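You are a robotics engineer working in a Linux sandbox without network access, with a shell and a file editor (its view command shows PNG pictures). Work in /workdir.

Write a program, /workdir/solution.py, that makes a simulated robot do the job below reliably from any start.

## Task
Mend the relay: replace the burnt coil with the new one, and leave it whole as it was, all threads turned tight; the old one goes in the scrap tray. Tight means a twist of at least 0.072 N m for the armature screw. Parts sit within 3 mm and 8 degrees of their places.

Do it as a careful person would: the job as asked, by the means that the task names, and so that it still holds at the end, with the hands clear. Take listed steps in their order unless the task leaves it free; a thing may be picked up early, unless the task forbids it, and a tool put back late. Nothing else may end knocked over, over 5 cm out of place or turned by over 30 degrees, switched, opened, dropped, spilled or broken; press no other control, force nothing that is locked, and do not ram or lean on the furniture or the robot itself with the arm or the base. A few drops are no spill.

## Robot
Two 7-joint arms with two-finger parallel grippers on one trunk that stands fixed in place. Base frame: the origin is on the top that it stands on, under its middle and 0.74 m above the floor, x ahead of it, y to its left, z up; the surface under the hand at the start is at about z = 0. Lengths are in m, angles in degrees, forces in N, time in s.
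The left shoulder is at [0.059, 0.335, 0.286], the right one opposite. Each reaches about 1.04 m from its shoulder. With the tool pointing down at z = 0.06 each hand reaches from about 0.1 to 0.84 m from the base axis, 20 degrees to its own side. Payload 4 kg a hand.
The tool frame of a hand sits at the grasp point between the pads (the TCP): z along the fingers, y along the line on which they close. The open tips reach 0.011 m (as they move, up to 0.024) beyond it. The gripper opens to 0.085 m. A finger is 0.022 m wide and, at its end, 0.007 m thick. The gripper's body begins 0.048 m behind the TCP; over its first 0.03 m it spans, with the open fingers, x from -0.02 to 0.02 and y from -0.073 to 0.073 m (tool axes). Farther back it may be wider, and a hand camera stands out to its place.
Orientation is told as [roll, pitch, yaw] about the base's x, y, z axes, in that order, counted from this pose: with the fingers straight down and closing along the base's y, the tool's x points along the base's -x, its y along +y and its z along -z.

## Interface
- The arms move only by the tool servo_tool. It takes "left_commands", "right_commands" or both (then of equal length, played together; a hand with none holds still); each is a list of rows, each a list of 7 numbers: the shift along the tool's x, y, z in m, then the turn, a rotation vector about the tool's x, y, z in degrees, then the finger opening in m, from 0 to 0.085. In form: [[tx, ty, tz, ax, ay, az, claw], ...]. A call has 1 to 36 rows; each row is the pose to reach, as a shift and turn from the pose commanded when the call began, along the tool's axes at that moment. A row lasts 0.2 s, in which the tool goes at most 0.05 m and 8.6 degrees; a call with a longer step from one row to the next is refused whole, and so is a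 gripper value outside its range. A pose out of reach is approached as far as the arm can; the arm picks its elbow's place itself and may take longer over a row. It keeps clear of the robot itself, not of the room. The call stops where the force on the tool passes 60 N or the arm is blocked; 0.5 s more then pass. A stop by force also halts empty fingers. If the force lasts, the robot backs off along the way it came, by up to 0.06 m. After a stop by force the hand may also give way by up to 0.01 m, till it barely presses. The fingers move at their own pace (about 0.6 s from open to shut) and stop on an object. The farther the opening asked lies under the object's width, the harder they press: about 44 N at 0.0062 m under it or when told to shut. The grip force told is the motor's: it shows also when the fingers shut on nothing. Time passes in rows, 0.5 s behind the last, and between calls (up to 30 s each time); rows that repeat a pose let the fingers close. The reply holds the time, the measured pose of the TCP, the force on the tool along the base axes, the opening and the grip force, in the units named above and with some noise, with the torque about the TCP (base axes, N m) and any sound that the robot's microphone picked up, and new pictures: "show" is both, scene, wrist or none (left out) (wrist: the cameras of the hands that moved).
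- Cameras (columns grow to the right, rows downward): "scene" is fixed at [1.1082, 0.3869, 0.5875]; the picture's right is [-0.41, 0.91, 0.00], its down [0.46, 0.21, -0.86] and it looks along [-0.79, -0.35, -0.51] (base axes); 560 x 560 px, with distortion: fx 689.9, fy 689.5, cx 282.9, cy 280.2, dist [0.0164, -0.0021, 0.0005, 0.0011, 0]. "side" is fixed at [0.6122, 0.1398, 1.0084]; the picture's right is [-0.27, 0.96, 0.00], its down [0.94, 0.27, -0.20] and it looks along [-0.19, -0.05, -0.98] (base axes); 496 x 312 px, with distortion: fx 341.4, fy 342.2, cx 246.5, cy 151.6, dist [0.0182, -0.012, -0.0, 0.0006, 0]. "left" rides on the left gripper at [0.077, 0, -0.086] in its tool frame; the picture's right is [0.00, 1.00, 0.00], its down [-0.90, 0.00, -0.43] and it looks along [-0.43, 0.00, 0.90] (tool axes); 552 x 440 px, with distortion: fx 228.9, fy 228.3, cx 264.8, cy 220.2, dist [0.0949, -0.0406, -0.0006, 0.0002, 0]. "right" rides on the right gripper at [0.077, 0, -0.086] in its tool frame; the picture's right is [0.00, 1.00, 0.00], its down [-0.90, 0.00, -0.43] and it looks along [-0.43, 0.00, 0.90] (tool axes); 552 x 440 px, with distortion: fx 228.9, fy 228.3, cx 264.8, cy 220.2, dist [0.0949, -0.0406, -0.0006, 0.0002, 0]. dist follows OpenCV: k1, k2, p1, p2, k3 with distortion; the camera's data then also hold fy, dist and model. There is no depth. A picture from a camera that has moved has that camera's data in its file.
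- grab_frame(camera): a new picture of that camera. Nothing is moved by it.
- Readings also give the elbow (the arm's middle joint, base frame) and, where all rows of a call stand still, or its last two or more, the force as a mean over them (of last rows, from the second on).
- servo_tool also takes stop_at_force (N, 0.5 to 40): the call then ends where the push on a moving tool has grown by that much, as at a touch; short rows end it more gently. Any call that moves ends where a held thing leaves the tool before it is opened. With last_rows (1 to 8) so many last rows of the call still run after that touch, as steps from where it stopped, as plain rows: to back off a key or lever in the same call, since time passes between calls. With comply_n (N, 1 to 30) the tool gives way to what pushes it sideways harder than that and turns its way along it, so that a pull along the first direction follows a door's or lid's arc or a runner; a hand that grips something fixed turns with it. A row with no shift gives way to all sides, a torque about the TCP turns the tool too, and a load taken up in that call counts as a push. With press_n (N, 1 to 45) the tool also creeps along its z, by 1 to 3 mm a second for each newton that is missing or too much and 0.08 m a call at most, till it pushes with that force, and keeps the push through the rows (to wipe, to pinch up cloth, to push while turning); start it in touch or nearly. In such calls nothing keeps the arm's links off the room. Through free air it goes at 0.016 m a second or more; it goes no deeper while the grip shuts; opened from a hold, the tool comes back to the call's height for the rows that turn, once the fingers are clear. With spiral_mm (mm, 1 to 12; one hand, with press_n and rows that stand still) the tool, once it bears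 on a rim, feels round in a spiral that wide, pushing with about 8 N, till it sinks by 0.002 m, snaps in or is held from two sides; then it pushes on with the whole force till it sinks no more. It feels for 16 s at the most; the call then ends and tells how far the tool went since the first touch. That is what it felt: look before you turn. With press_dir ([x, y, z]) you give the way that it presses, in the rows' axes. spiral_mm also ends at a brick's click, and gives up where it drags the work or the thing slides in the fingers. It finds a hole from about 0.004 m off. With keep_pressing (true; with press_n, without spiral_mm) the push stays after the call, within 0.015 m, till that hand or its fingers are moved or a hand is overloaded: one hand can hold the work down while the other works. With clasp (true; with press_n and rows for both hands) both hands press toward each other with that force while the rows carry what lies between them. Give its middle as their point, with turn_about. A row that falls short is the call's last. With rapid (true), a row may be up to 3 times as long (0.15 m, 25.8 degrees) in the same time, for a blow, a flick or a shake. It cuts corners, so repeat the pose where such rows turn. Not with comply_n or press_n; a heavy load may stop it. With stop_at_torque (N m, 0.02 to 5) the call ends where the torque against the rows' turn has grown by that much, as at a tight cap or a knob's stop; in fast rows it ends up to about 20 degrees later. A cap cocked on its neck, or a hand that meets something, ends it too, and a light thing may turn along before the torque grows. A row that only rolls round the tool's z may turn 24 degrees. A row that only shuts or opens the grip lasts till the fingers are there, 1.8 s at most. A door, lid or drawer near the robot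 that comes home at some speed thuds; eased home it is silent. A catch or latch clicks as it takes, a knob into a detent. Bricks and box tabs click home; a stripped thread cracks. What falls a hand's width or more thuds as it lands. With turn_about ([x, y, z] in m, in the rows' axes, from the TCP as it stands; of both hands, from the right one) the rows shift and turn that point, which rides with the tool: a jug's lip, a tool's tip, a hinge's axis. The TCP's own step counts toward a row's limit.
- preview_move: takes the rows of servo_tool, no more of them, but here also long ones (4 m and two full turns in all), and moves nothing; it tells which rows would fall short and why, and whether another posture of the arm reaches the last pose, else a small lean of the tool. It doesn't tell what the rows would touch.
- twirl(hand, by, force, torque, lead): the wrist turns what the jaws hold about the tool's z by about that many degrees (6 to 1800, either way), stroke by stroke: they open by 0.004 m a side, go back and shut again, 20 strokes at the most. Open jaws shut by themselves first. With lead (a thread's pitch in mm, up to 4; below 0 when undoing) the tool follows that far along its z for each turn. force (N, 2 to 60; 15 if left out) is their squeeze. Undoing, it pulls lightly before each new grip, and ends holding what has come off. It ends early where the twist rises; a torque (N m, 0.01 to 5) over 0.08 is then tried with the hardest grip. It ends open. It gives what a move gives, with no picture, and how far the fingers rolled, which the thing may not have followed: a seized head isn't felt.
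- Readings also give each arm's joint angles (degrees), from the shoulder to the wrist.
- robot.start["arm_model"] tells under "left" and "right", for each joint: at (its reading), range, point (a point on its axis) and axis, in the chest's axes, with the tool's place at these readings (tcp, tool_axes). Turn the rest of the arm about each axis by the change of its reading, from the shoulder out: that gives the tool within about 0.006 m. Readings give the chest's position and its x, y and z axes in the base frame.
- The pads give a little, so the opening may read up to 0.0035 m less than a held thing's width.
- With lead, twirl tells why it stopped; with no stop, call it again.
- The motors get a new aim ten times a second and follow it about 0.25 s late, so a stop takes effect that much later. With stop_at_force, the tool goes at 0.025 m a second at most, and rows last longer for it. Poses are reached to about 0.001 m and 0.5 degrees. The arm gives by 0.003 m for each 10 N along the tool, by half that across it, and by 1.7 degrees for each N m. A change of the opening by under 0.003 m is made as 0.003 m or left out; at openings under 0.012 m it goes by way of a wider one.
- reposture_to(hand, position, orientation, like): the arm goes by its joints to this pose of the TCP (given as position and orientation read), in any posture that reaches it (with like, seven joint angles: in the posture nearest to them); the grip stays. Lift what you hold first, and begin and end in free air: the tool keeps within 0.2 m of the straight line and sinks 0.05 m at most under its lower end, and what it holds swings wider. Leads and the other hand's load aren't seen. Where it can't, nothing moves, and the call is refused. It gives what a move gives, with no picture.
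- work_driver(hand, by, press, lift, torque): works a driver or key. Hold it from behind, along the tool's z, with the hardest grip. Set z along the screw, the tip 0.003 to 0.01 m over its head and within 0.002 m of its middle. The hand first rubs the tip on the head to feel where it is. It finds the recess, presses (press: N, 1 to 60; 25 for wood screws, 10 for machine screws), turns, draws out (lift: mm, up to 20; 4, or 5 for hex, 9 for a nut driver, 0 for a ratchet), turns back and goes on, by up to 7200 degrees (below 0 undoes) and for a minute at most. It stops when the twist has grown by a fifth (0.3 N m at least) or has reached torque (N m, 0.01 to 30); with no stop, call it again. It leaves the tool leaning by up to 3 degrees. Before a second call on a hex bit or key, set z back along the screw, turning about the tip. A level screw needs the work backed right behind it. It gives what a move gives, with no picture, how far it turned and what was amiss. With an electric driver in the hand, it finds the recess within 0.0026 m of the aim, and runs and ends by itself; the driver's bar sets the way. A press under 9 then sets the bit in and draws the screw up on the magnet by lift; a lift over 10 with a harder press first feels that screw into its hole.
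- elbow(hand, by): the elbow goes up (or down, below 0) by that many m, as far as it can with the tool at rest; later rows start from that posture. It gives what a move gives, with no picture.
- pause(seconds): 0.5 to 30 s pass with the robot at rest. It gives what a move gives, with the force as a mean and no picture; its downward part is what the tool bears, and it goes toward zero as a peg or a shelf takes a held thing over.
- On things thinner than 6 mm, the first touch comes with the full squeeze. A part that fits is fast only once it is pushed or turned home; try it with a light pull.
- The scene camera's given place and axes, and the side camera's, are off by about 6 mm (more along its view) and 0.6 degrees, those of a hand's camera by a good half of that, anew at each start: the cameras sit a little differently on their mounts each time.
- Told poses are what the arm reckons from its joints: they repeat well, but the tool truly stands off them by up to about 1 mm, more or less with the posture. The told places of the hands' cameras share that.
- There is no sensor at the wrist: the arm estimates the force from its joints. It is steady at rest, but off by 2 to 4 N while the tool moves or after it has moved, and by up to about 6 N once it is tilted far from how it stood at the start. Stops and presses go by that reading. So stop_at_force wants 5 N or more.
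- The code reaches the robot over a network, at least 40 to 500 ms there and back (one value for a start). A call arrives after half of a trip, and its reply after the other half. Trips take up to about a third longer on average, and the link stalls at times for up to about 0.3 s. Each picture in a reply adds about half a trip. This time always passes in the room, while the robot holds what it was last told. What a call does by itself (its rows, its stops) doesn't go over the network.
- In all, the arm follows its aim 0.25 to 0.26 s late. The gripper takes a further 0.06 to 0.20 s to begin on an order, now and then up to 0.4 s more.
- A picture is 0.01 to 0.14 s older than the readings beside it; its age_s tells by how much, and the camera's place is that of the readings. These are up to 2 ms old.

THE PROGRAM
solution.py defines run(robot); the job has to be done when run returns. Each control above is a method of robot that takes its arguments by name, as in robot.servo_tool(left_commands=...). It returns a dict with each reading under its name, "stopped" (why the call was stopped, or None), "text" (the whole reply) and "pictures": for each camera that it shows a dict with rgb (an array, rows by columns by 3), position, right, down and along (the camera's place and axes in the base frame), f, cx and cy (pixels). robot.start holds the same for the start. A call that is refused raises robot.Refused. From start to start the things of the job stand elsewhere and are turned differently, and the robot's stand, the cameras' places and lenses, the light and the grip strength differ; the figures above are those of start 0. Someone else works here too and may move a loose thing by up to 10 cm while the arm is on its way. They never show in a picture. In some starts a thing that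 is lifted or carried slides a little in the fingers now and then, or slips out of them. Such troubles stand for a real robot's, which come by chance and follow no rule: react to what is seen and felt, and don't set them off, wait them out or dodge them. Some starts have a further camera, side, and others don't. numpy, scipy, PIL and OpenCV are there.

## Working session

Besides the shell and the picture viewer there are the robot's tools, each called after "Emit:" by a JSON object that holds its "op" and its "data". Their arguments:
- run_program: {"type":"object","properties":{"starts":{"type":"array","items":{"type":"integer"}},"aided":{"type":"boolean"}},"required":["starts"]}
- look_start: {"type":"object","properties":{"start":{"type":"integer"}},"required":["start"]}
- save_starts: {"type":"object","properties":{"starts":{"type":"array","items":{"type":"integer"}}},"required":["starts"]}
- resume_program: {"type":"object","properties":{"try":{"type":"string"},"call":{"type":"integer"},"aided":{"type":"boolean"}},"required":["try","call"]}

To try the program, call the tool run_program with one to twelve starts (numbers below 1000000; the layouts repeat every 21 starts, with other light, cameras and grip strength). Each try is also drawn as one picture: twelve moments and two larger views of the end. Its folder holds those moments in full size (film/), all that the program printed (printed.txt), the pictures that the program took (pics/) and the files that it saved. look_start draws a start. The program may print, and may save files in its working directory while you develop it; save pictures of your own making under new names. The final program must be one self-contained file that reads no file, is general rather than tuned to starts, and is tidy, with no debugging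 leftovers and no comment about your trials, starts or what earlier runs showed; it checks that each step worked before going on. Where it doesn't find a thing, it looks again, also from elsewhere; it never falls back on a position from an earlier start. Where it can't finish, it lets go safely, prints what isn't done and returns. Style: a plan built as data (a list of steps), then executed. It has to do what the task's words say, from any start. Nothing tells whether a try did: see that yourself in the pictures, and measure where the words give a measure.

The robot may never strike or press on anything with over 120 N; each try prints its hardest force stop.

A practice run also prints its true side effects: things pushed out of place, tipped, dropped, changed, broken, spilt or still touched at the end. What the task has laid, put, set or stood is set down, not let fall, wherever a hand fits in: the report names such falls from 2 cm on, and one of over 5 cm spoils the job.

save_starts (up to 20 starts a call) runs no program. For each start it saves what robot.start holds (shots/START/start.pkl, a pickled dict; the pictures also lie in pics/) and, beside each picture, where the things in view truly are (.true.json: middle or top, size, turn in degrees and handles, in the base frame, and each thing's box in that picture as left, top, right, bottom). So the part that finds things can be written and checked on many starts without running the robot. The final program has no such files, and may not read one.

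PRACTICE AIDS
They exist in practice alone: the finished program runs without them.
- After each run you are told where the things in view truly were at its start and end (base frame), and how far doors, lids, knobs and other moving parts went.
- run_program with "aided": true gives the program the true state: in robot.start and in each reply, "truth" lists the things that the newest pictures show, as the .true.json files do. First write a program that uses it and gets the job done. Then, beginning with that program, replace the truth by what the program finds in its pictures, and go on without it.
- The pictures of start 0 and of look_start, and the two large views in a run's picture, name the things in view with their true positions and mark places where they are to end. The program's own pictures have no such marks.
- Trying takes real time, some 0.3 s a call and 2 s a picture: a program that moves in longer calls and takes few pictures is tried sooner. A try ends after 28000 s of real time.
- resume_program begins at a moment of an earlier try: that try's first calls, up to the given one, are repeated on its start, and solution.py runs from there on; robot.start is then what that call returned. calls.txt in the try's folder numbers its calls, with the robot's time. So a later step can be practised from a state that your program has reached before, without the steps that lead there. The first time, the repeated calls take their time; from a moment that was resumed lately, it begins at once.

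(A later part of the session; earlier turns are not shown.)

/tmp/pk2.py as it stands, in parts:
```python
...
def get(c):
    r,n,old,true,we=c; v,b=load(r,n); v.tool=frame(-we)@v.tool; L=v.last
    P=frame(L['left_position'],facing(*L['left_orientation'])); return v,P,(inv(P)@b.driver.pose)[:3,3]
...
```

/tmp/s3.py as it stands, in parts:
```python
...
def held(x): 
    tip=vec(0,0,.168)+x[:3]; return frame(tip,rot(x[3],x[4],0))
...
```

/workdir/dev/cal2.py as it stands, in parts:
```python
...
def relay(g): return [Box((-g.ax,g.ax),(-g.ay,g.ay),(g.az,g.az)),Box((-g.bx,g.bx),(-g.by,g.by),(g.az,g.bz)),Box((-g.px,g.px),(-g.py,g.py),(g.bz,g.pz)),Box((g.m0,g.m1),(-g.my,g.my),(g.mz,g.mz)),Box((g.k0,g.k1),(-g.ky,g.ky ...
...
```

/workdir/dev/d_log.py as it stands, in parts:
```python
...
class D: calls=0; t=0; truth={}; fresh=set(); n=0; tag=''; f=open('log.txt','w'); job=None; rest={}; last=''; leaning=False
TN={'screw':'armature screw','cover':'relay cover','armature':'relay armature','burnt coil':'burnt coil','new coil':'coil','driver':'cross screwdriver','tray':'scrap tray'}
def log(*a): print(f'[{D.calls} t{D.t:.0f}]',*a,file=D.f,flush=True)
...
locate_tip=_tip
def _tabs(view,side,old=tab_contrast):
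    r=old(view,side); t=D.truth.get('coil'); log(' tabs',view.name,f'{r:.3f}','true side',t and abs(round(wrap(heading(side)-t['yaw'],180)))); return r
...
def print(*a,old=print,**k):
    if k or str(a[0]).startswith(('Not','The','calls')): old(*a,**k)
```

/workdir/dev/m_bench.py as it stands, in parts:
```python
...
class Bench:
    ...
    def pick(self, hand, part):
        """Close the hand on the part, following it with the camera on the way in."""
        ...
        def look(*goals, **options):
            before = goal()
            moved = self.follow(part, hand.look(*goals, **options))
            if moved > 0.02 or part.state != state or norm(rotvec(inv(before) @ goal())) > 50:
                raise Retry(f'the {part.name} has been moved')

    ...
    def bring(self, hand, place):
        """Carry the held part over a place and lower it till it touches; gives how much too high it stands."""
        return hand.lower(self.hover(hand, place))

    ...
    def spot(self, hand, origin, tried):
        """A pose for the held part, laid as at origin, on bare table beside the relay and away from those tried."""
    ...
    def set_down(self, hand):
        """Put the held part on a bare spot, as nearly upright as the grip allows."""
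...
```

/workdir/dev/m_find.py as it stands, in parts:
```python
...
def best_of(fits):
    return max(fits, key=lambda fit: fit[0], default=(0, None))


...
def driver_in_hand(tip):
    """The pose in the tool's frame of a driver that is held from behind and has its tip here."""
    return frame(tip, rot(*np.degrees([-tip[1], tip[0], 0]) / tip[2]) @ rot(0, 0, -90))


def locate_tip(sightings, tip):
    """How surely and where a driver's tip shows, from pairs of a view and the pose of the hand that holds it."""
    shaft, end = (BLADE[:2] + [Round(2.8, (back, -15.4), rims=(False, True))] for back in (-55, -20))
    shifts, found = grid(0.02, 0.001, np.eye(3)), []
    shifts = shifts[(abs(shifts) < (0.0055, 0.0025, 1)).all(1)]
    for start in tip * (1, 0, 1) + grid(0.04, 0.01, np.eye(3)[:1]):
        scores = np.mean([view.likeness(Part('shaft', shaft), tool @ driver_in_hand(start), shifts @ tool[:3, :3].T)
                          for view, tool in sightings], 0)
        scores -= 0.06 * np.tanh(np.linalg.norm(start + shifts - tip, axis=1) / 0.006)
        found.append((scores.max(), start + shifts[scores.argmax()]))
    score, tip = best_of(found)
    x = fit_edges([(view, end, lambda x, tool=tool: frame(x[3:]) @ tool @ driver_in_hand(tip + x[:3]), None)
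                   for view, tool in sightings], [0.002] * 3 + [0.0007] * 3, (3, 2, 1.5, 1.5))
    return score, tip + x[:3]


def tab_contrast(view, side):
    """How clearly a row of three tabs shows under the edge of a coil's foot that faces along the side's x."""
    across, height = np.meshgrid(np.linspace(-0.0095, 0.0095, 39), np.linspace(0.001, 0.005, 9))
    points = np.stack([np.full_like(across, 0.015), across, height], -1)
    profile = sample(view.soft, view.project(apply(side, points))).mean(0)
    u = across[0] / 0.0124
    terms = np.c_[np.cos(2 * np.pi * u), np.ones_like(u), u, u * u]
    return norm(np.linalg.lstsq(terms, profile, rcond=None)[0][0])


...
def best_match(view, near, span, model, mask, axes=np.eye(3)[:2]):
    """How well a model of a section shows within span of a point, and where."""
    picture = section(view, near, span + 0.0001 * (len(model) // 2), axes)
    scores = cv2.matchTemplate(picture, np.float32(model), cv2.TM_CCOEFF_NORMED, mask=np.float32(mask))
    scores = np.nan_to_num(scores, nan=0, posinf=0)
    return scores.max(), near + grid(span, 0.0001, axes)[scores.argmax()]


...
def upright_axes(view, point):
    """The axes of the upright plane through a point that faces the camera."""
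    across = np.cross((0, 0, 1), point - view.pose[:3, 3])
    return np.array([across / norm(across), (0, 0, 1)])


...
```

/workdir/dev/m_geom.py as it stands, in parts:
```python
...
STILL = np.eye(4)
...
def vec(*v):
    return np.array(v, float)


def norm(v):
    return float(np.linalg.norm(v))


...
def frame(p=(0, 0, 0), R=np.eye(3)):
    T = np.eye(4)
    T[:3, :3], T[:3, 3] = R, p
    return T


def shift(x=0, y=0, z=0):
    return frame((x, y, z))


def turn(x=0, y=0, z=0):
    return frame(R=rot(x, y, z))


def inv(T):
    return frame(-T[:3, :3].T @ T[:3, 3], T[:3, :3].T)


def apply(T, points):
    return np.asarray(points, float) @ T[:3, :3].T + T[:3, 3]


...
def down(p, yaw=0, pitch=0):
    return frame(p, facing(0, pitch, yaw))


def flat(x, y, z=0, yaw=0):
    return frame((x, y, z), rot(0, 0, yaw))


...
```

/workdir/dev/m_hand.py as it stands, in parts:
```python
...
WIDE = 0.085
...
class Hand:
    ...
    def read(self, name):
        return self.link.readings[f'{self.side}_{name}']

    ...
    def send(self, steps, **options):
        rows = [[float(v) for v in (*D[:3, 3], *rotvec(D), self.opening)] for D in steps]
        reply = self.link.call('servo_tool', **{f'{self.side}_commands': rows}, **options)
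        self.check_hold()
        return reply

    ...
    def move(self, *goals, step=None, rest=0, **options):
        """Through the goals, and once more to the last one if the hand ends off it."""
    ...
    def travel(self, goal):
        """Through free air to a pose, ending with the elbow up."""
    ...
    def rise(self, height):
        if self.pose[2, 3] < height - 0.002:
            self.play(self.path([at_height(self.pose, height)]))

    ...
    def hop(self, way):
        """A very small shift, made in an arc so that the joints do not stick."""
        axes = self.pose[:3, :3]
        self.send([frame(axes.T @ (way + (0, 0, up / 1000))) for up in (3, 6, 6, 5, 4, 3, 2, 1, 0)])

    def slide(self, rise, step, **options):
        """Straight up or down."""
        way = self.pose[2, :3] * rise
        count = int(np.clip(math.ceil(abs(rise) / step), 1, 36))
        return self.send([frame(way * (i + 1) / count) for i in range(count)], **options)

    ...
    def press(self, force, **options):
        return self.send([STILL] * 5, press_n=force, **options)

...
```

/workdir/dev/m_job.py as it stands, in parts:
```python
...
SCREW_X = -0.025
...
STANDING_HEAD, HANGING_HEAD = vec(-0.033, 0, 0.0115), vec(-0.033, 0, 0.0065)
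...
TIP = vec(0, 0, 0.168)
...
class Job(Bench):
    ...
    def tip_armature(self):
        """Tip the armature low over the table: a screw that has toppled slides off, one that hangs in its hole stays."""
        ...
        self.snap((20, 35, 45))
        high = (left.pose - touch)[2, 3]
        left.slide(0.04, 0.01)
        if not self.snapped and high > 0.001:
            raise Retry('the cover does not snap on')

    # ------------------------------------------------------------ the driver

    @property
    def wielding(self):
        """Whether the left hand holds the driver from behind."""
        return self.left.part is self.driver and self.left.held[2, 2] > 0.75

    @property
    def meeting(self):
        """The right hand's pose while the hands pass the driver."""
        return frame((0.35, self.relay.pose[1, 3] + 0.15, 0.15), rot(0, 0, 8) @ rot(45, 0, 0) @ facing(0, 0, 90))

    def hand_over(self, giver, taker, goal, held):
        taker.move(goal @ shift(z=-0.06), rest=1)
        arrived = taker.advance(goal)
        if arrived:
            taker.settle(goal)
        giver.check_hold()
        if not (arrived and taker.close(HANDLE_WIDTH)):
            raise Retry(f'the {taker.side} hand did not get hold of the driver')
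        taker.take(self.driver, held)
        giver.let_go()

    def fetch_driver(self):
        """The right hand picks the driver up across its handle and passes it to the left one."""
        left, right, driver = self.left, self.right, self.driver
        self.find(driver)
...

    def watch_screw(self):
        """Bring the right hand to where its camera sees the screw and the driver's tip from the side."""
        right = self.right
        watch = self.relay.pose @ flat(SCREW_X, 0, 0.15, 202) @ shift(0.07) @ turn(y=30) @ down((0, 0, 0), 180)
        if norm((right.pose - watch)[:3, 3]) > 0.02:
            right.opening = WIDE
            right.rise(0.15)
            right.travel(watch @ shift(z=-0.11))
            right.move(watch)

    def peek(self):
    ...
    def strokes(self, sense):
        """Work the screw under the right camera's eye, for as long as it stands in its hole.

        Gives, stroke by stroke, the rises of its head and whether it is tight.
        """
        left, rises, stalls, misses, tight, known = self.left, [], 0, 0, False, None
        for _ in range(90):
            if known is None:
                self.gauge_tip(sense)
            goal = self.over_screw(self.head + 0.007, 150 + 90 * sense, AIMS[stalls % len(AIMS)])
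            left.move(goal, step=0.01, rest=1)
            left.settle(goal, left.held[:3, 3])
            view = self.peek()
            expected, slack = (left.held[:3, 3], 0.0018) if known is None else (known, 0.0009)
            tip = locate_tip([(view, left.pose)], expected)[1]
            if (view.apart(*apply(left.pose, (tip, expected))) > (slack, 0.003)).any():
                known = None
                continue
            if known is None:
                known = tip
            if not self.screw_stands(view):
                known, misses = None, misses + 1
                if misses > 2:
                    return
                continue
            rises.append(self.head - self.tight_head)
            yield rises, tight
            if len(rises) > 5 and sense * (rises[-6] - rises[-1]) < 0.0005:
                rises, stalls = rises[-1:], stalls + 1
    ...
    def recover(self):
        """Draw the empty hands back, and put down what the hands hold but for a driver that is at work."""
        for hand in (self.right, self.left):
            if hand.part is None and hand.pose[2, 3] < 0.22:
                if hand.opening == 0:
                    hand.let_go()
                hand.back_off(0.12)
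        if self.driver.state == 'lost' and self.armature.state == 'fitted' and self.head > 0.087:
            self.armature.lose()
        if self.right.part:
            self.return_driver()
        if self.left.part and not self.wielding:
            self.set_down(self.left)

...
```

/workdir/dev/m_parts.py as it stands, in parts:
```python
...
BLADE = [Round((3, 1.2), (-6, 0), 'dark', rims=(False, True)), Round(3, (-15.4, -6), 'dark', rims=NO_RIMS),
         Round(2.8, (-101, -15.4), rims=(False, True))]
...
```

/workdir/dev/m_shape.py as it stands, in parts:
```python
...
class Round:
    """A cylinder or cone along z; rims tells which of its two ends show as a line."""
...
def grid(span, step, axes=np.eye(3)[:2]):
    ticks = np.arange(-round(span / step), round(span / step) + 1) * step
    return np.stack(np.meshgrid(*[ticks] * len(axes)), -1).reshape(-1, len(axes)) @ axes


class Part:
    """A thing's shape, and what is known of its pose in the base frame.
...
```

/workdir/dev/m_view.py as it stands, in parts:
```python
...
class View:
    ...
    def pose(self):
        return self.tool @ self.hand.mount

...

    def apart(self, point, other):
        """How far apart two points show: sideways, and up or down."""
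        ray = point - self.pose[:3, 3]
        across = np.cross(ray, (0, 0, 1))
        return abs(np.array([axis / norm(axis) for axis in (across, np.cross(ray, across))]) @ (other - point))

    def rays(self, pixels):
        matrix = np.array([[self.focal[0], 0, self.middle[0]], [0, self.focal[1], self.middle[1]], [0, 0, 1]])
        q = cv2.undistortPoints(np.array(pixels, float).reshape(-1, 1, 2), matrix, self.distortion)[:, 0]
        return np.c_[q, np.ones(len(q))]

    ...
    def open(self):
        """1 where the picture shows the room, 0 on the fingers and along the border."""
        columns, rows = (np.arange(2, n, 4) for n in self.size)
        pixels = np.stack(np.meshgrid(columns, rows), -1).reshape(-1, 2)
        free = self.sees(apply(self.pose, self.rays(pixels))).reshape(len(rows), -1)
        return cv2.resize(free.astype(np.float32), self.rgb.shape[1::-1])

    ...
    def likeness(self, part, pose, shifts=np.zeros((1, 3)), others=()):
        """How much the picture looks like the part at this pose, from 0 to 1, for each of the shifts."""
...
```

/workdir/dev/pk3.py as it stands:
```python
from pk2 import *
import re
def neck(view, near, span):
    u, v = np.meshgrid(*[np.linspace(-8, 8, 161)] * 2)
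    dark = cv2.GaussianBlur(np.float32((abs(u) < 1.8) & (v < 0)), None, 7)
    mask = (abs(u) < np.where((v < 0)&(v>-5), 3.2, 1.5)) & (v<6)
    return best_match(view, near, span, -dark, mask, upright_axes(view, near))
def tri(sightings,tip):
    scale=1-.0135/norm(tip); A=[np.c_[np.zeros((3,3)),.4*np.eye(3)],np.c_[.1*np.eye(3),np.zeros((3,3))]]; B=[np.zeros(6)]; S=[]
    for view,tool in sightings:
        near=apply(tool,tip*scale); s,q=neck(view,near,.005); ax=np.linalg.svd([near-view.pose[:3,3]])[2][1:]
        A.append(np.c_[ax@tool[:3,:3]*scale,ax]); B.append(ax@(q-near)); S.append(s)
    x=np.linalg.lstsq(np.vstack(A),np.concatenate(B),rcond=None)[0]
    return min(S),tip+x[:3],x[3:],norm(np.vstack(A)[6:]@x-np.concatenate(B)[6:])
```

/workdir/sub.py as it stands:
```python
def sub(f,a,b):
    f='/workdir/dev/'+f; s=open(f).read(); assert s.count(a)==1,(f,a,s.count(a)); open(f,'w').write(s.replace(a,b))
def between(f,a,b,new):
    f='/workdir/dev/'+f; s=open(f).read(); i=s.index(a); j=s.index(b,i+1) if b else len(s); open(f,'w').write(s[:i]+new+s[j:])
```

```bash
cd /workdir && cat > /tmp/e.py <<'E'
from sub import *
between('m_find.py','def locate_tip(sightings, tip):','def tab_contrast','''def tip_off(view, tool, tip):
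    """How far from this point in the tool's frame a driver's tip shows: sideways, and up.

    It is told by the step from the dark end to the bright shaft, which shows before any background.
    """
    near = apply(tool, tip * (1 - 0.0145 / norm(tip)))
    u, v = np.meshgrid(*[np.linspace(-8, 8, 161)] * 2)
    dark = cv2.GaussianBlur(np.float32((abs(u) < 1.8) & (v < 0)), None, 7)
    mask = (abs(u) < np.where((v < 0) & (v > -5), 3.2, 1.5)) & (v < 6)
    axes = upright_axes(view, near)
    score, step = best_match(view, near, 0.005, -dark, mask, axes)
    return axes @ (step - near) if score > 0.6 else vec(0.005, 0.005)


def locate_tip(sightings, tip):
    """How surely and where a driver's tip shows, from pairs of a view and the pose of the hand that holds it."""
    shaft = Part('shaft', BLADE[:2] + [Round(2.8, (-55, -15.4), rims=(False, True))])
    shifts, found = grid(0.02, 0.001, np.eye(3)), []
    shifts = shifts[(abs(shifts) < (0.0055, 0.0025, 1)).all(1)]
    for start in tip * (1, 0, 1) + grid(0.04, 0.01, np.eye(3)[:1]):
        scores = np.mean([view.likeness(shaft, tool @ driver_in_hand(start), shifts @ tool[:3, :3].T)
                          for view, tool in sightings], 0)
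        scores -= 0.06 * np.tanh(np.linalg.norm(start + shifts - tip, axis=1) / 0.006)
        found.append((scores.max(), start + shifts[scores.argmax()]))
    score, tip = best_of(found)
    rows, offs = [np.diag([0.1, 0.1, 0.1, 0.4])], [np.zeros(4)]
    for view, tool in sightings:
        ray = apply(tool, tip) - view.pose[:3, 3]
        axes = upright_axes(view, apply(tool, tip))
        axes[1, :2] = -ray[:2] * ray[2] / (ray[:2] @ ray[:2])
        rows.append(np.c_[0.91 * axes @ tool[:3, :3], (1, 0)])
        offs.append(tip_off(view, tool, tip))
    return score, tip + np.linalg.lstsq(np.vstack(rows), np.concatenate(offs), rcond=None)[0][:3]


''')
between('m_view.py','    def apart(self','    def rays(self','')
sub('m_job.py','''        left, rises, stalls, misses, tight, known = self.left, [], 0, 0, False, None
''','''        left, rises, stalls, misses, doubts, tight, known = self.left, [], 0, 0, 0, False, None
''')
sub('m_job.py','''            expected, slack = (left.held[:3, 3], 0.0018) if known is None else (known, 0.0009)
            tip = locate_tip([(view, left.pose)], expected)[1]
            if (view.apart(*apply(left.pose, (tip, expected))) > (slack, 0.003)).any():
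                known = None
                continue
            if known is None:
                known = tip
''','''            off = tip_off(view, left.pose, left.held[:3, 3])
            expected, slack = (0, vec(0.0018, 0.003) + 0.001 * doubts) if known is None else (known, (0.0009, 0.003))
            if (abs(off - expected) > slack).any():
                doubts, known = doubts + (known is None), None
                continue
            if known is None:
                doubts, known = 0, off
''')
sub('m_job.py','''    def watch_screw(self):
        """Bring the right hand to where its camera sees the screw and the driver's tip from the side."""
        right = self.right
        watch = self.relay.pose @ flat(SCREW_X, 0, 0.15, 202) @ shift(0.07) @ turn(y=30) @ down((0, 0, 0), 180)
        if norm((right.pose - watch)[:3, 3]) > 0.02:
            right.opening = WIDE
            right.rise(0.15)
            right.travel(watch @ shift(z=-0.11))
            right.move(watch)
''','''    @property
    def lookout(self):
        """The right hand's pose from which its camera sees the screw and the driver's tip from the side."""
        return self.relay.pose @ flat(SCREW_X, 0, 0.15, 202) @ shift(0.07) @ turn(y=30) @ down((0, 0, 0), 180)

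    @property
    def watching(self):
        return self.wielding and norm((self.right.pose - self.lookout)[:3, 3]) < 0.02

    def watch_screw(self):
        right = self.right
        if not self.watching:
            right.opening = WIDE
            right.rise(0.15)
            right.travel(self.lookout @ shift(z=-0.11))
            right.move(self.lookout)
''')
sub('m_job.py','''            if hand.part is None and hand.pose[2, 3] < 0.22:''','''            if hand.part is None and hand.pose[2, 3] < 0.22 and not self.watching:''')
sub('d_log.py','''def _tabs(''','''def _off(view,tool,tip,old=tip_off):
    r=old(view,tool,tip); t=D.truth.get(TN['driver'])
    if tool[2,3]-tip[2]<.104: log(' off',view.name[:3],r*1e3,'true',t and round((tip[2]-apply(inv(tool),t['centre'])[2]-.1023)*1e3,1))
    return r
tip_off=_off
def _tabs(''')
E
./py /tmp/e.py; cat > /tmp/a.py <<'E'
from pk3 import *
from multiprocessing import Pool
WE={c[0]:c[4] for c in C}
def one(r):
    L=open(f"/workdir/runs/{r.replace('/','_start')}/log.txt").read()
    G=re.findall(r' tip (\d+) ([\d.]+) \[(.*?)\] true (\S+)',L); out=[]
    for n,s,o,t in G[:8]:
        S=[]
        v,P,tip0=get((r,int(n)-3,0,0,WE[r])); s1,p1=locate_tip([(v,P)],tip0)
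        for k in range(int(n)-2,int(n)+1):
            v,P,tip=get((r,k,0,0,WE[r])); S.append((v,P))
        o=np.array(o.split(),float); s,p,c,res=tri(S,o/1e3+TIP); s2,p2=locate_tip(S,tip)
        out.append([*(p2-p)*1e3,*(p1-p)*1e3,(p2-TIP)[2]*1e3-float(t)])
    out=np.array(out); 
    offs=[]
    for c in C:
        if c[0]==r:
            v,P,tip=get(c); o=tip_off(v,P,tip)*1e3; offs.append([*o,o[1]-((tip[2]-TIP[2])*1e3-c[3])])
    offs=np.array(offs); e=offs[:,2]-np.median(offs[:,2]); bad=(abs(e)>1.5)&(offs[:,1]<4.5)
    return f'{r} {np.median(out,0)} dev {abs(out-np.median(out,0)).max(0)} offs bad {bad.sum()}/{len(offs)} {offs[bad].round(1).tolist()} none {(offs[:,0]==5).sum()}'
with Pool(2) as p:
    for o in p.imap(one,list(WE)): print(o,flush=True)
E
time ./py /tmp/a.py
```

```text
047/66 [ 0.04  0.    1.03 -0.15 -1.33  1.43 -3.02] dev [0.18 0.1  0.07 0.68 2.31 5.26 0.87] offs bad 0/45 [] none 0
047/73 [-0.06 -0.04  0.98 -1.39 -1.05  1.12 -0.83] dev [0.09 0.07 0.08 0.57 1.21 0.71 1.53] offs bad 1/45 [[-0.7, 3.1, -1.1]] none 0
047/74 [-0.02 -0.03  1.04 -0.98 -0.34  0.75 -0.82] dev [0.09 0.06 0.06 0.5  1.19 0.33 0.73] offs bad 0/35 [] none 0
047/75 [ 0.04  0.02  1.06 -0.91  0.09  0.87 -1.69] dev [0.04 0.04 0.13 0.77 0.85 0.31 0.58] offs bad 0/36 [] none 0
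047/76 [ 0.03  0.01  1.02 -0.88 -1.19  1.06 -1.72] dev [0.15 0.1  0.13 0.42 1.17 0.65 0.69] offs bad 0/45 [] none 0
047/77 [-0.02 -0.02  1.   -0.59 -0.16  0.69 -2.05] dev [0.1  0.11 0.05 0.47 1.86 0.77 0.88] offs bad 0/45 [] none 0
047/78 [-0.04 -0.02  0.99 -1.15 -0.36  0.98 -1.84] dev [0.08 0.08 0.04 0.31 2.2  0.47 0.75] offs bad 1/39 [[-4.8, 3.7, -2.0]] none 0
047/79 [-0.03 -0.04  1.01 -1.09  0.12  0.92 -2.08] dev [0.09 0.07 0.07 0.44 1.09 0.4  0.55] offs bad 0/43 [] none 0
047/80 [-0.03 -0.03  0.93 -2.2  -0.7   1.35 -1.62] dev [0.18 0.24 0.24 3.16 1.8  2.5  1.82] offs bad 0/32 [] none 0
047/81 [ 0.01  0.02  0.97 -0.98 -0.96  1.2  -1.63] dev [0.13 0.1  0.06 0.47 1.3  0.62 0.5 ] offs bad 0/44 [] none 0
047/82 [ 0.02  0.02  1.07 -0.87  0.36  1.09 -1.22] dev [0.04 0.07 0.09 0.38 0.87 0.38 0.61] offs bad 0/21 [] none 0
047/88 [ 0.02 -0.01  0.94 -0.85 -0.92  2.03 -1.59] dev [0.3  0.07 0.14 1.37 1.19 1.29 2.64] offs bad 0/21 [] none 0
051/101 [-0.05 -0.03  0.92 -0.91 -0.03  0.93 -1.68] dev [0.05 0.08 0.09 0.64 1.74 0.26 0.56] offs bad 0/45 [] none 0
051/82 [-0.02 -0.01  1.1  -0.95 -0.38  1.21 -0.8 ] dev [0.12 0.02 0.09 0.48 1.5  0.8  0.92] offs bad 0/45 [] none 0
051/84 [-0.04 -0.04  0.91 -0.77 -0.58  0.91 -1.88] dev [0.15 0.11 0.12 0.87 1.49 0.39 0.34] offs bad 0/45 [] none 0
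051/85 [-0.02  0.03  0.97 -0.68 -0.04  1.08 -0.74] dev [0.07 0.05 0.08 0.38 1.18 0.33 0.64] offs bad 0/42 [] none 0
051/86 [-0.04  0.01  1.04 -0.8   0.25  0.83 -1.72] dev [0.1  0.13 0.06 0.4  2.77 0.78 0.28] offs bad 0/45 [] none 0
051/88 [-0.05 -0.05  1.03 -1.26 -0.98  1.8  -1.35] dev [0.11 0.12 0.03 5.99 2.98 4.45 0.66] offs bad 1/40 [[-1.1, -2.2, -1.2]] none 0
051/89 [-0.03 -0.02  0.99 -0.98 -0.9   1.27 -2.08] dev [0.08 0.06 0.09 0.84 1.9  0.46 0.47] offs bad 1/45 [[-4.0, -5.0, -11.9]] none 0
051/90 [-0.05 -0.07  1.02 -0.68 -0.16  0.74 -0.95] dev [0.01 0.   0.01 0.07 0.5  0.18 0.07] offs bad 0/35 [] none 0
051/91 [-0.02 -0.03  0.97 -1.01 -1.18  1.19 -2.06] dev [0.14 0.22 0.08 4.2  1.67 3.65 2.12] offs bad 0/45 [] none 0
051/92 [-0.04 -0.03  0.93 -1.21 -0.42  1.15 -1.54] dev [0.11 0.11 0.11 0.7  1.52 0.34 0.46] offs bad 0/38 [] none 0
051/93 [-0.02 -0.01  0.96 -1.29 -1.19  1.22 -1.7 ] dev [0.25 0.24 0.12 0.87 2.25 2.99 0.83] offs bad 0/40 [] none 0
051/94 [ 0.02  0.01  0.95 -1.22 -0.6   2.05 -1.38] dev [0.07 0.12 0.04 0.9  1.7  2.55 0.66] offs bad 0/19 [] none 0
real	2m6.090s
user	3m56.318s
sys	0m3.553s
```

```bash
cd /workdir && cat > dev/x_stuck.py <<'E'

def go(job):
    left,arm=job.left,job.armature
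    def say(t):
        left.look(); s=D.truth.get('armature screw'); a=D.truth.get('relay armature')
        log('STATE',t,D.last,left.pose[:3,3]*1e3,left.read('wrist_force'),s and (s['centre'],s['foot_top_z'],s['tilt']),a and (a['centre'],a['tilt']))
    try:
        job.pick(left,arm); left.slide(.012,.001); say('lifted')
        place=job.spot(left,STILL,[]); log('high',job.bring(left,place)); say('down')
        for f in (8,14,20,28,36):
            left.press(f); say(f'press {f}')
            left.send([STILL]*2)
        left.slide(.012,.001); say('up')
        job.set_down(left); say('parked')
        job.tip_armature(); say('tipped')
    except Exception as e: log('EXC',repr(e),traceback.format_exc()[-600:])
E
./mkx 051/94 442 x_stuck.py
```

```text
2290 solution.py
smoke ok
```

Emit:
{"op": "resume_program", "data": {"try": "051_start94", "call": 442, "aided": true}}

```text
start 94: the program ran to its end; ended at 1181 s after 82 calls; force stops 0; side effects: none; picture: runs/052_start94/film.png
truly, at the start (base frame, m): coil middle [0.647, -0.001, 0.029], turned -1.0 degrees; relay armature middle [0.502, 0.07, 0.084], turned -180.0 degrees; armature screw middle [0.475, 0.07, 0.077], turned -180.0 degrees; relay cover middle [0.5, 0.07, 0.06], turned -180.0 degrees; burnt coil middle [0.506, 0.07, 0.053], turned -180.0 degrees; scrap tray top [0.195, -0.072, 0.004], turned 177.0 degrees; leaflet middle [0.495, -0.228, 0.133], turned 177.0 degrees; cross screwdriver middle [0.286, 0.162, 0.015], turned 32.0 degrees; scrap tray middle [0.195, -0.072, 0.015], turned 177.0 degrees
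truly, at the end (base frame, m): coil middle [0.506, 0.07, 0.053], turned 0.0 degrees; relay armature middle [0.479, 0.292, 0.01], turned 90.0 degrees; armature screw middle [0.473, 0.318, 0.007], turned 159.0 degrees; relay cover middle [0.621, 0.27, 0.036], turned -180.0 degrees; burnt coil middle [0.211, -0.073, 0.025], turned 177.0 degrees; scrap tray top [0.195, -0.072, 0.004], turned 177.0 degrees; cross screwdriver middle [0.285, 0.161, 0.015], turned 32.0 degrees; leaflet middle [0.495, -0.228, 0.133], turned 177.0 degrees; kitting board middle [0.744, 0.02, 0.008], turned -159.0 degrees
calls 82 time 1180.8
```

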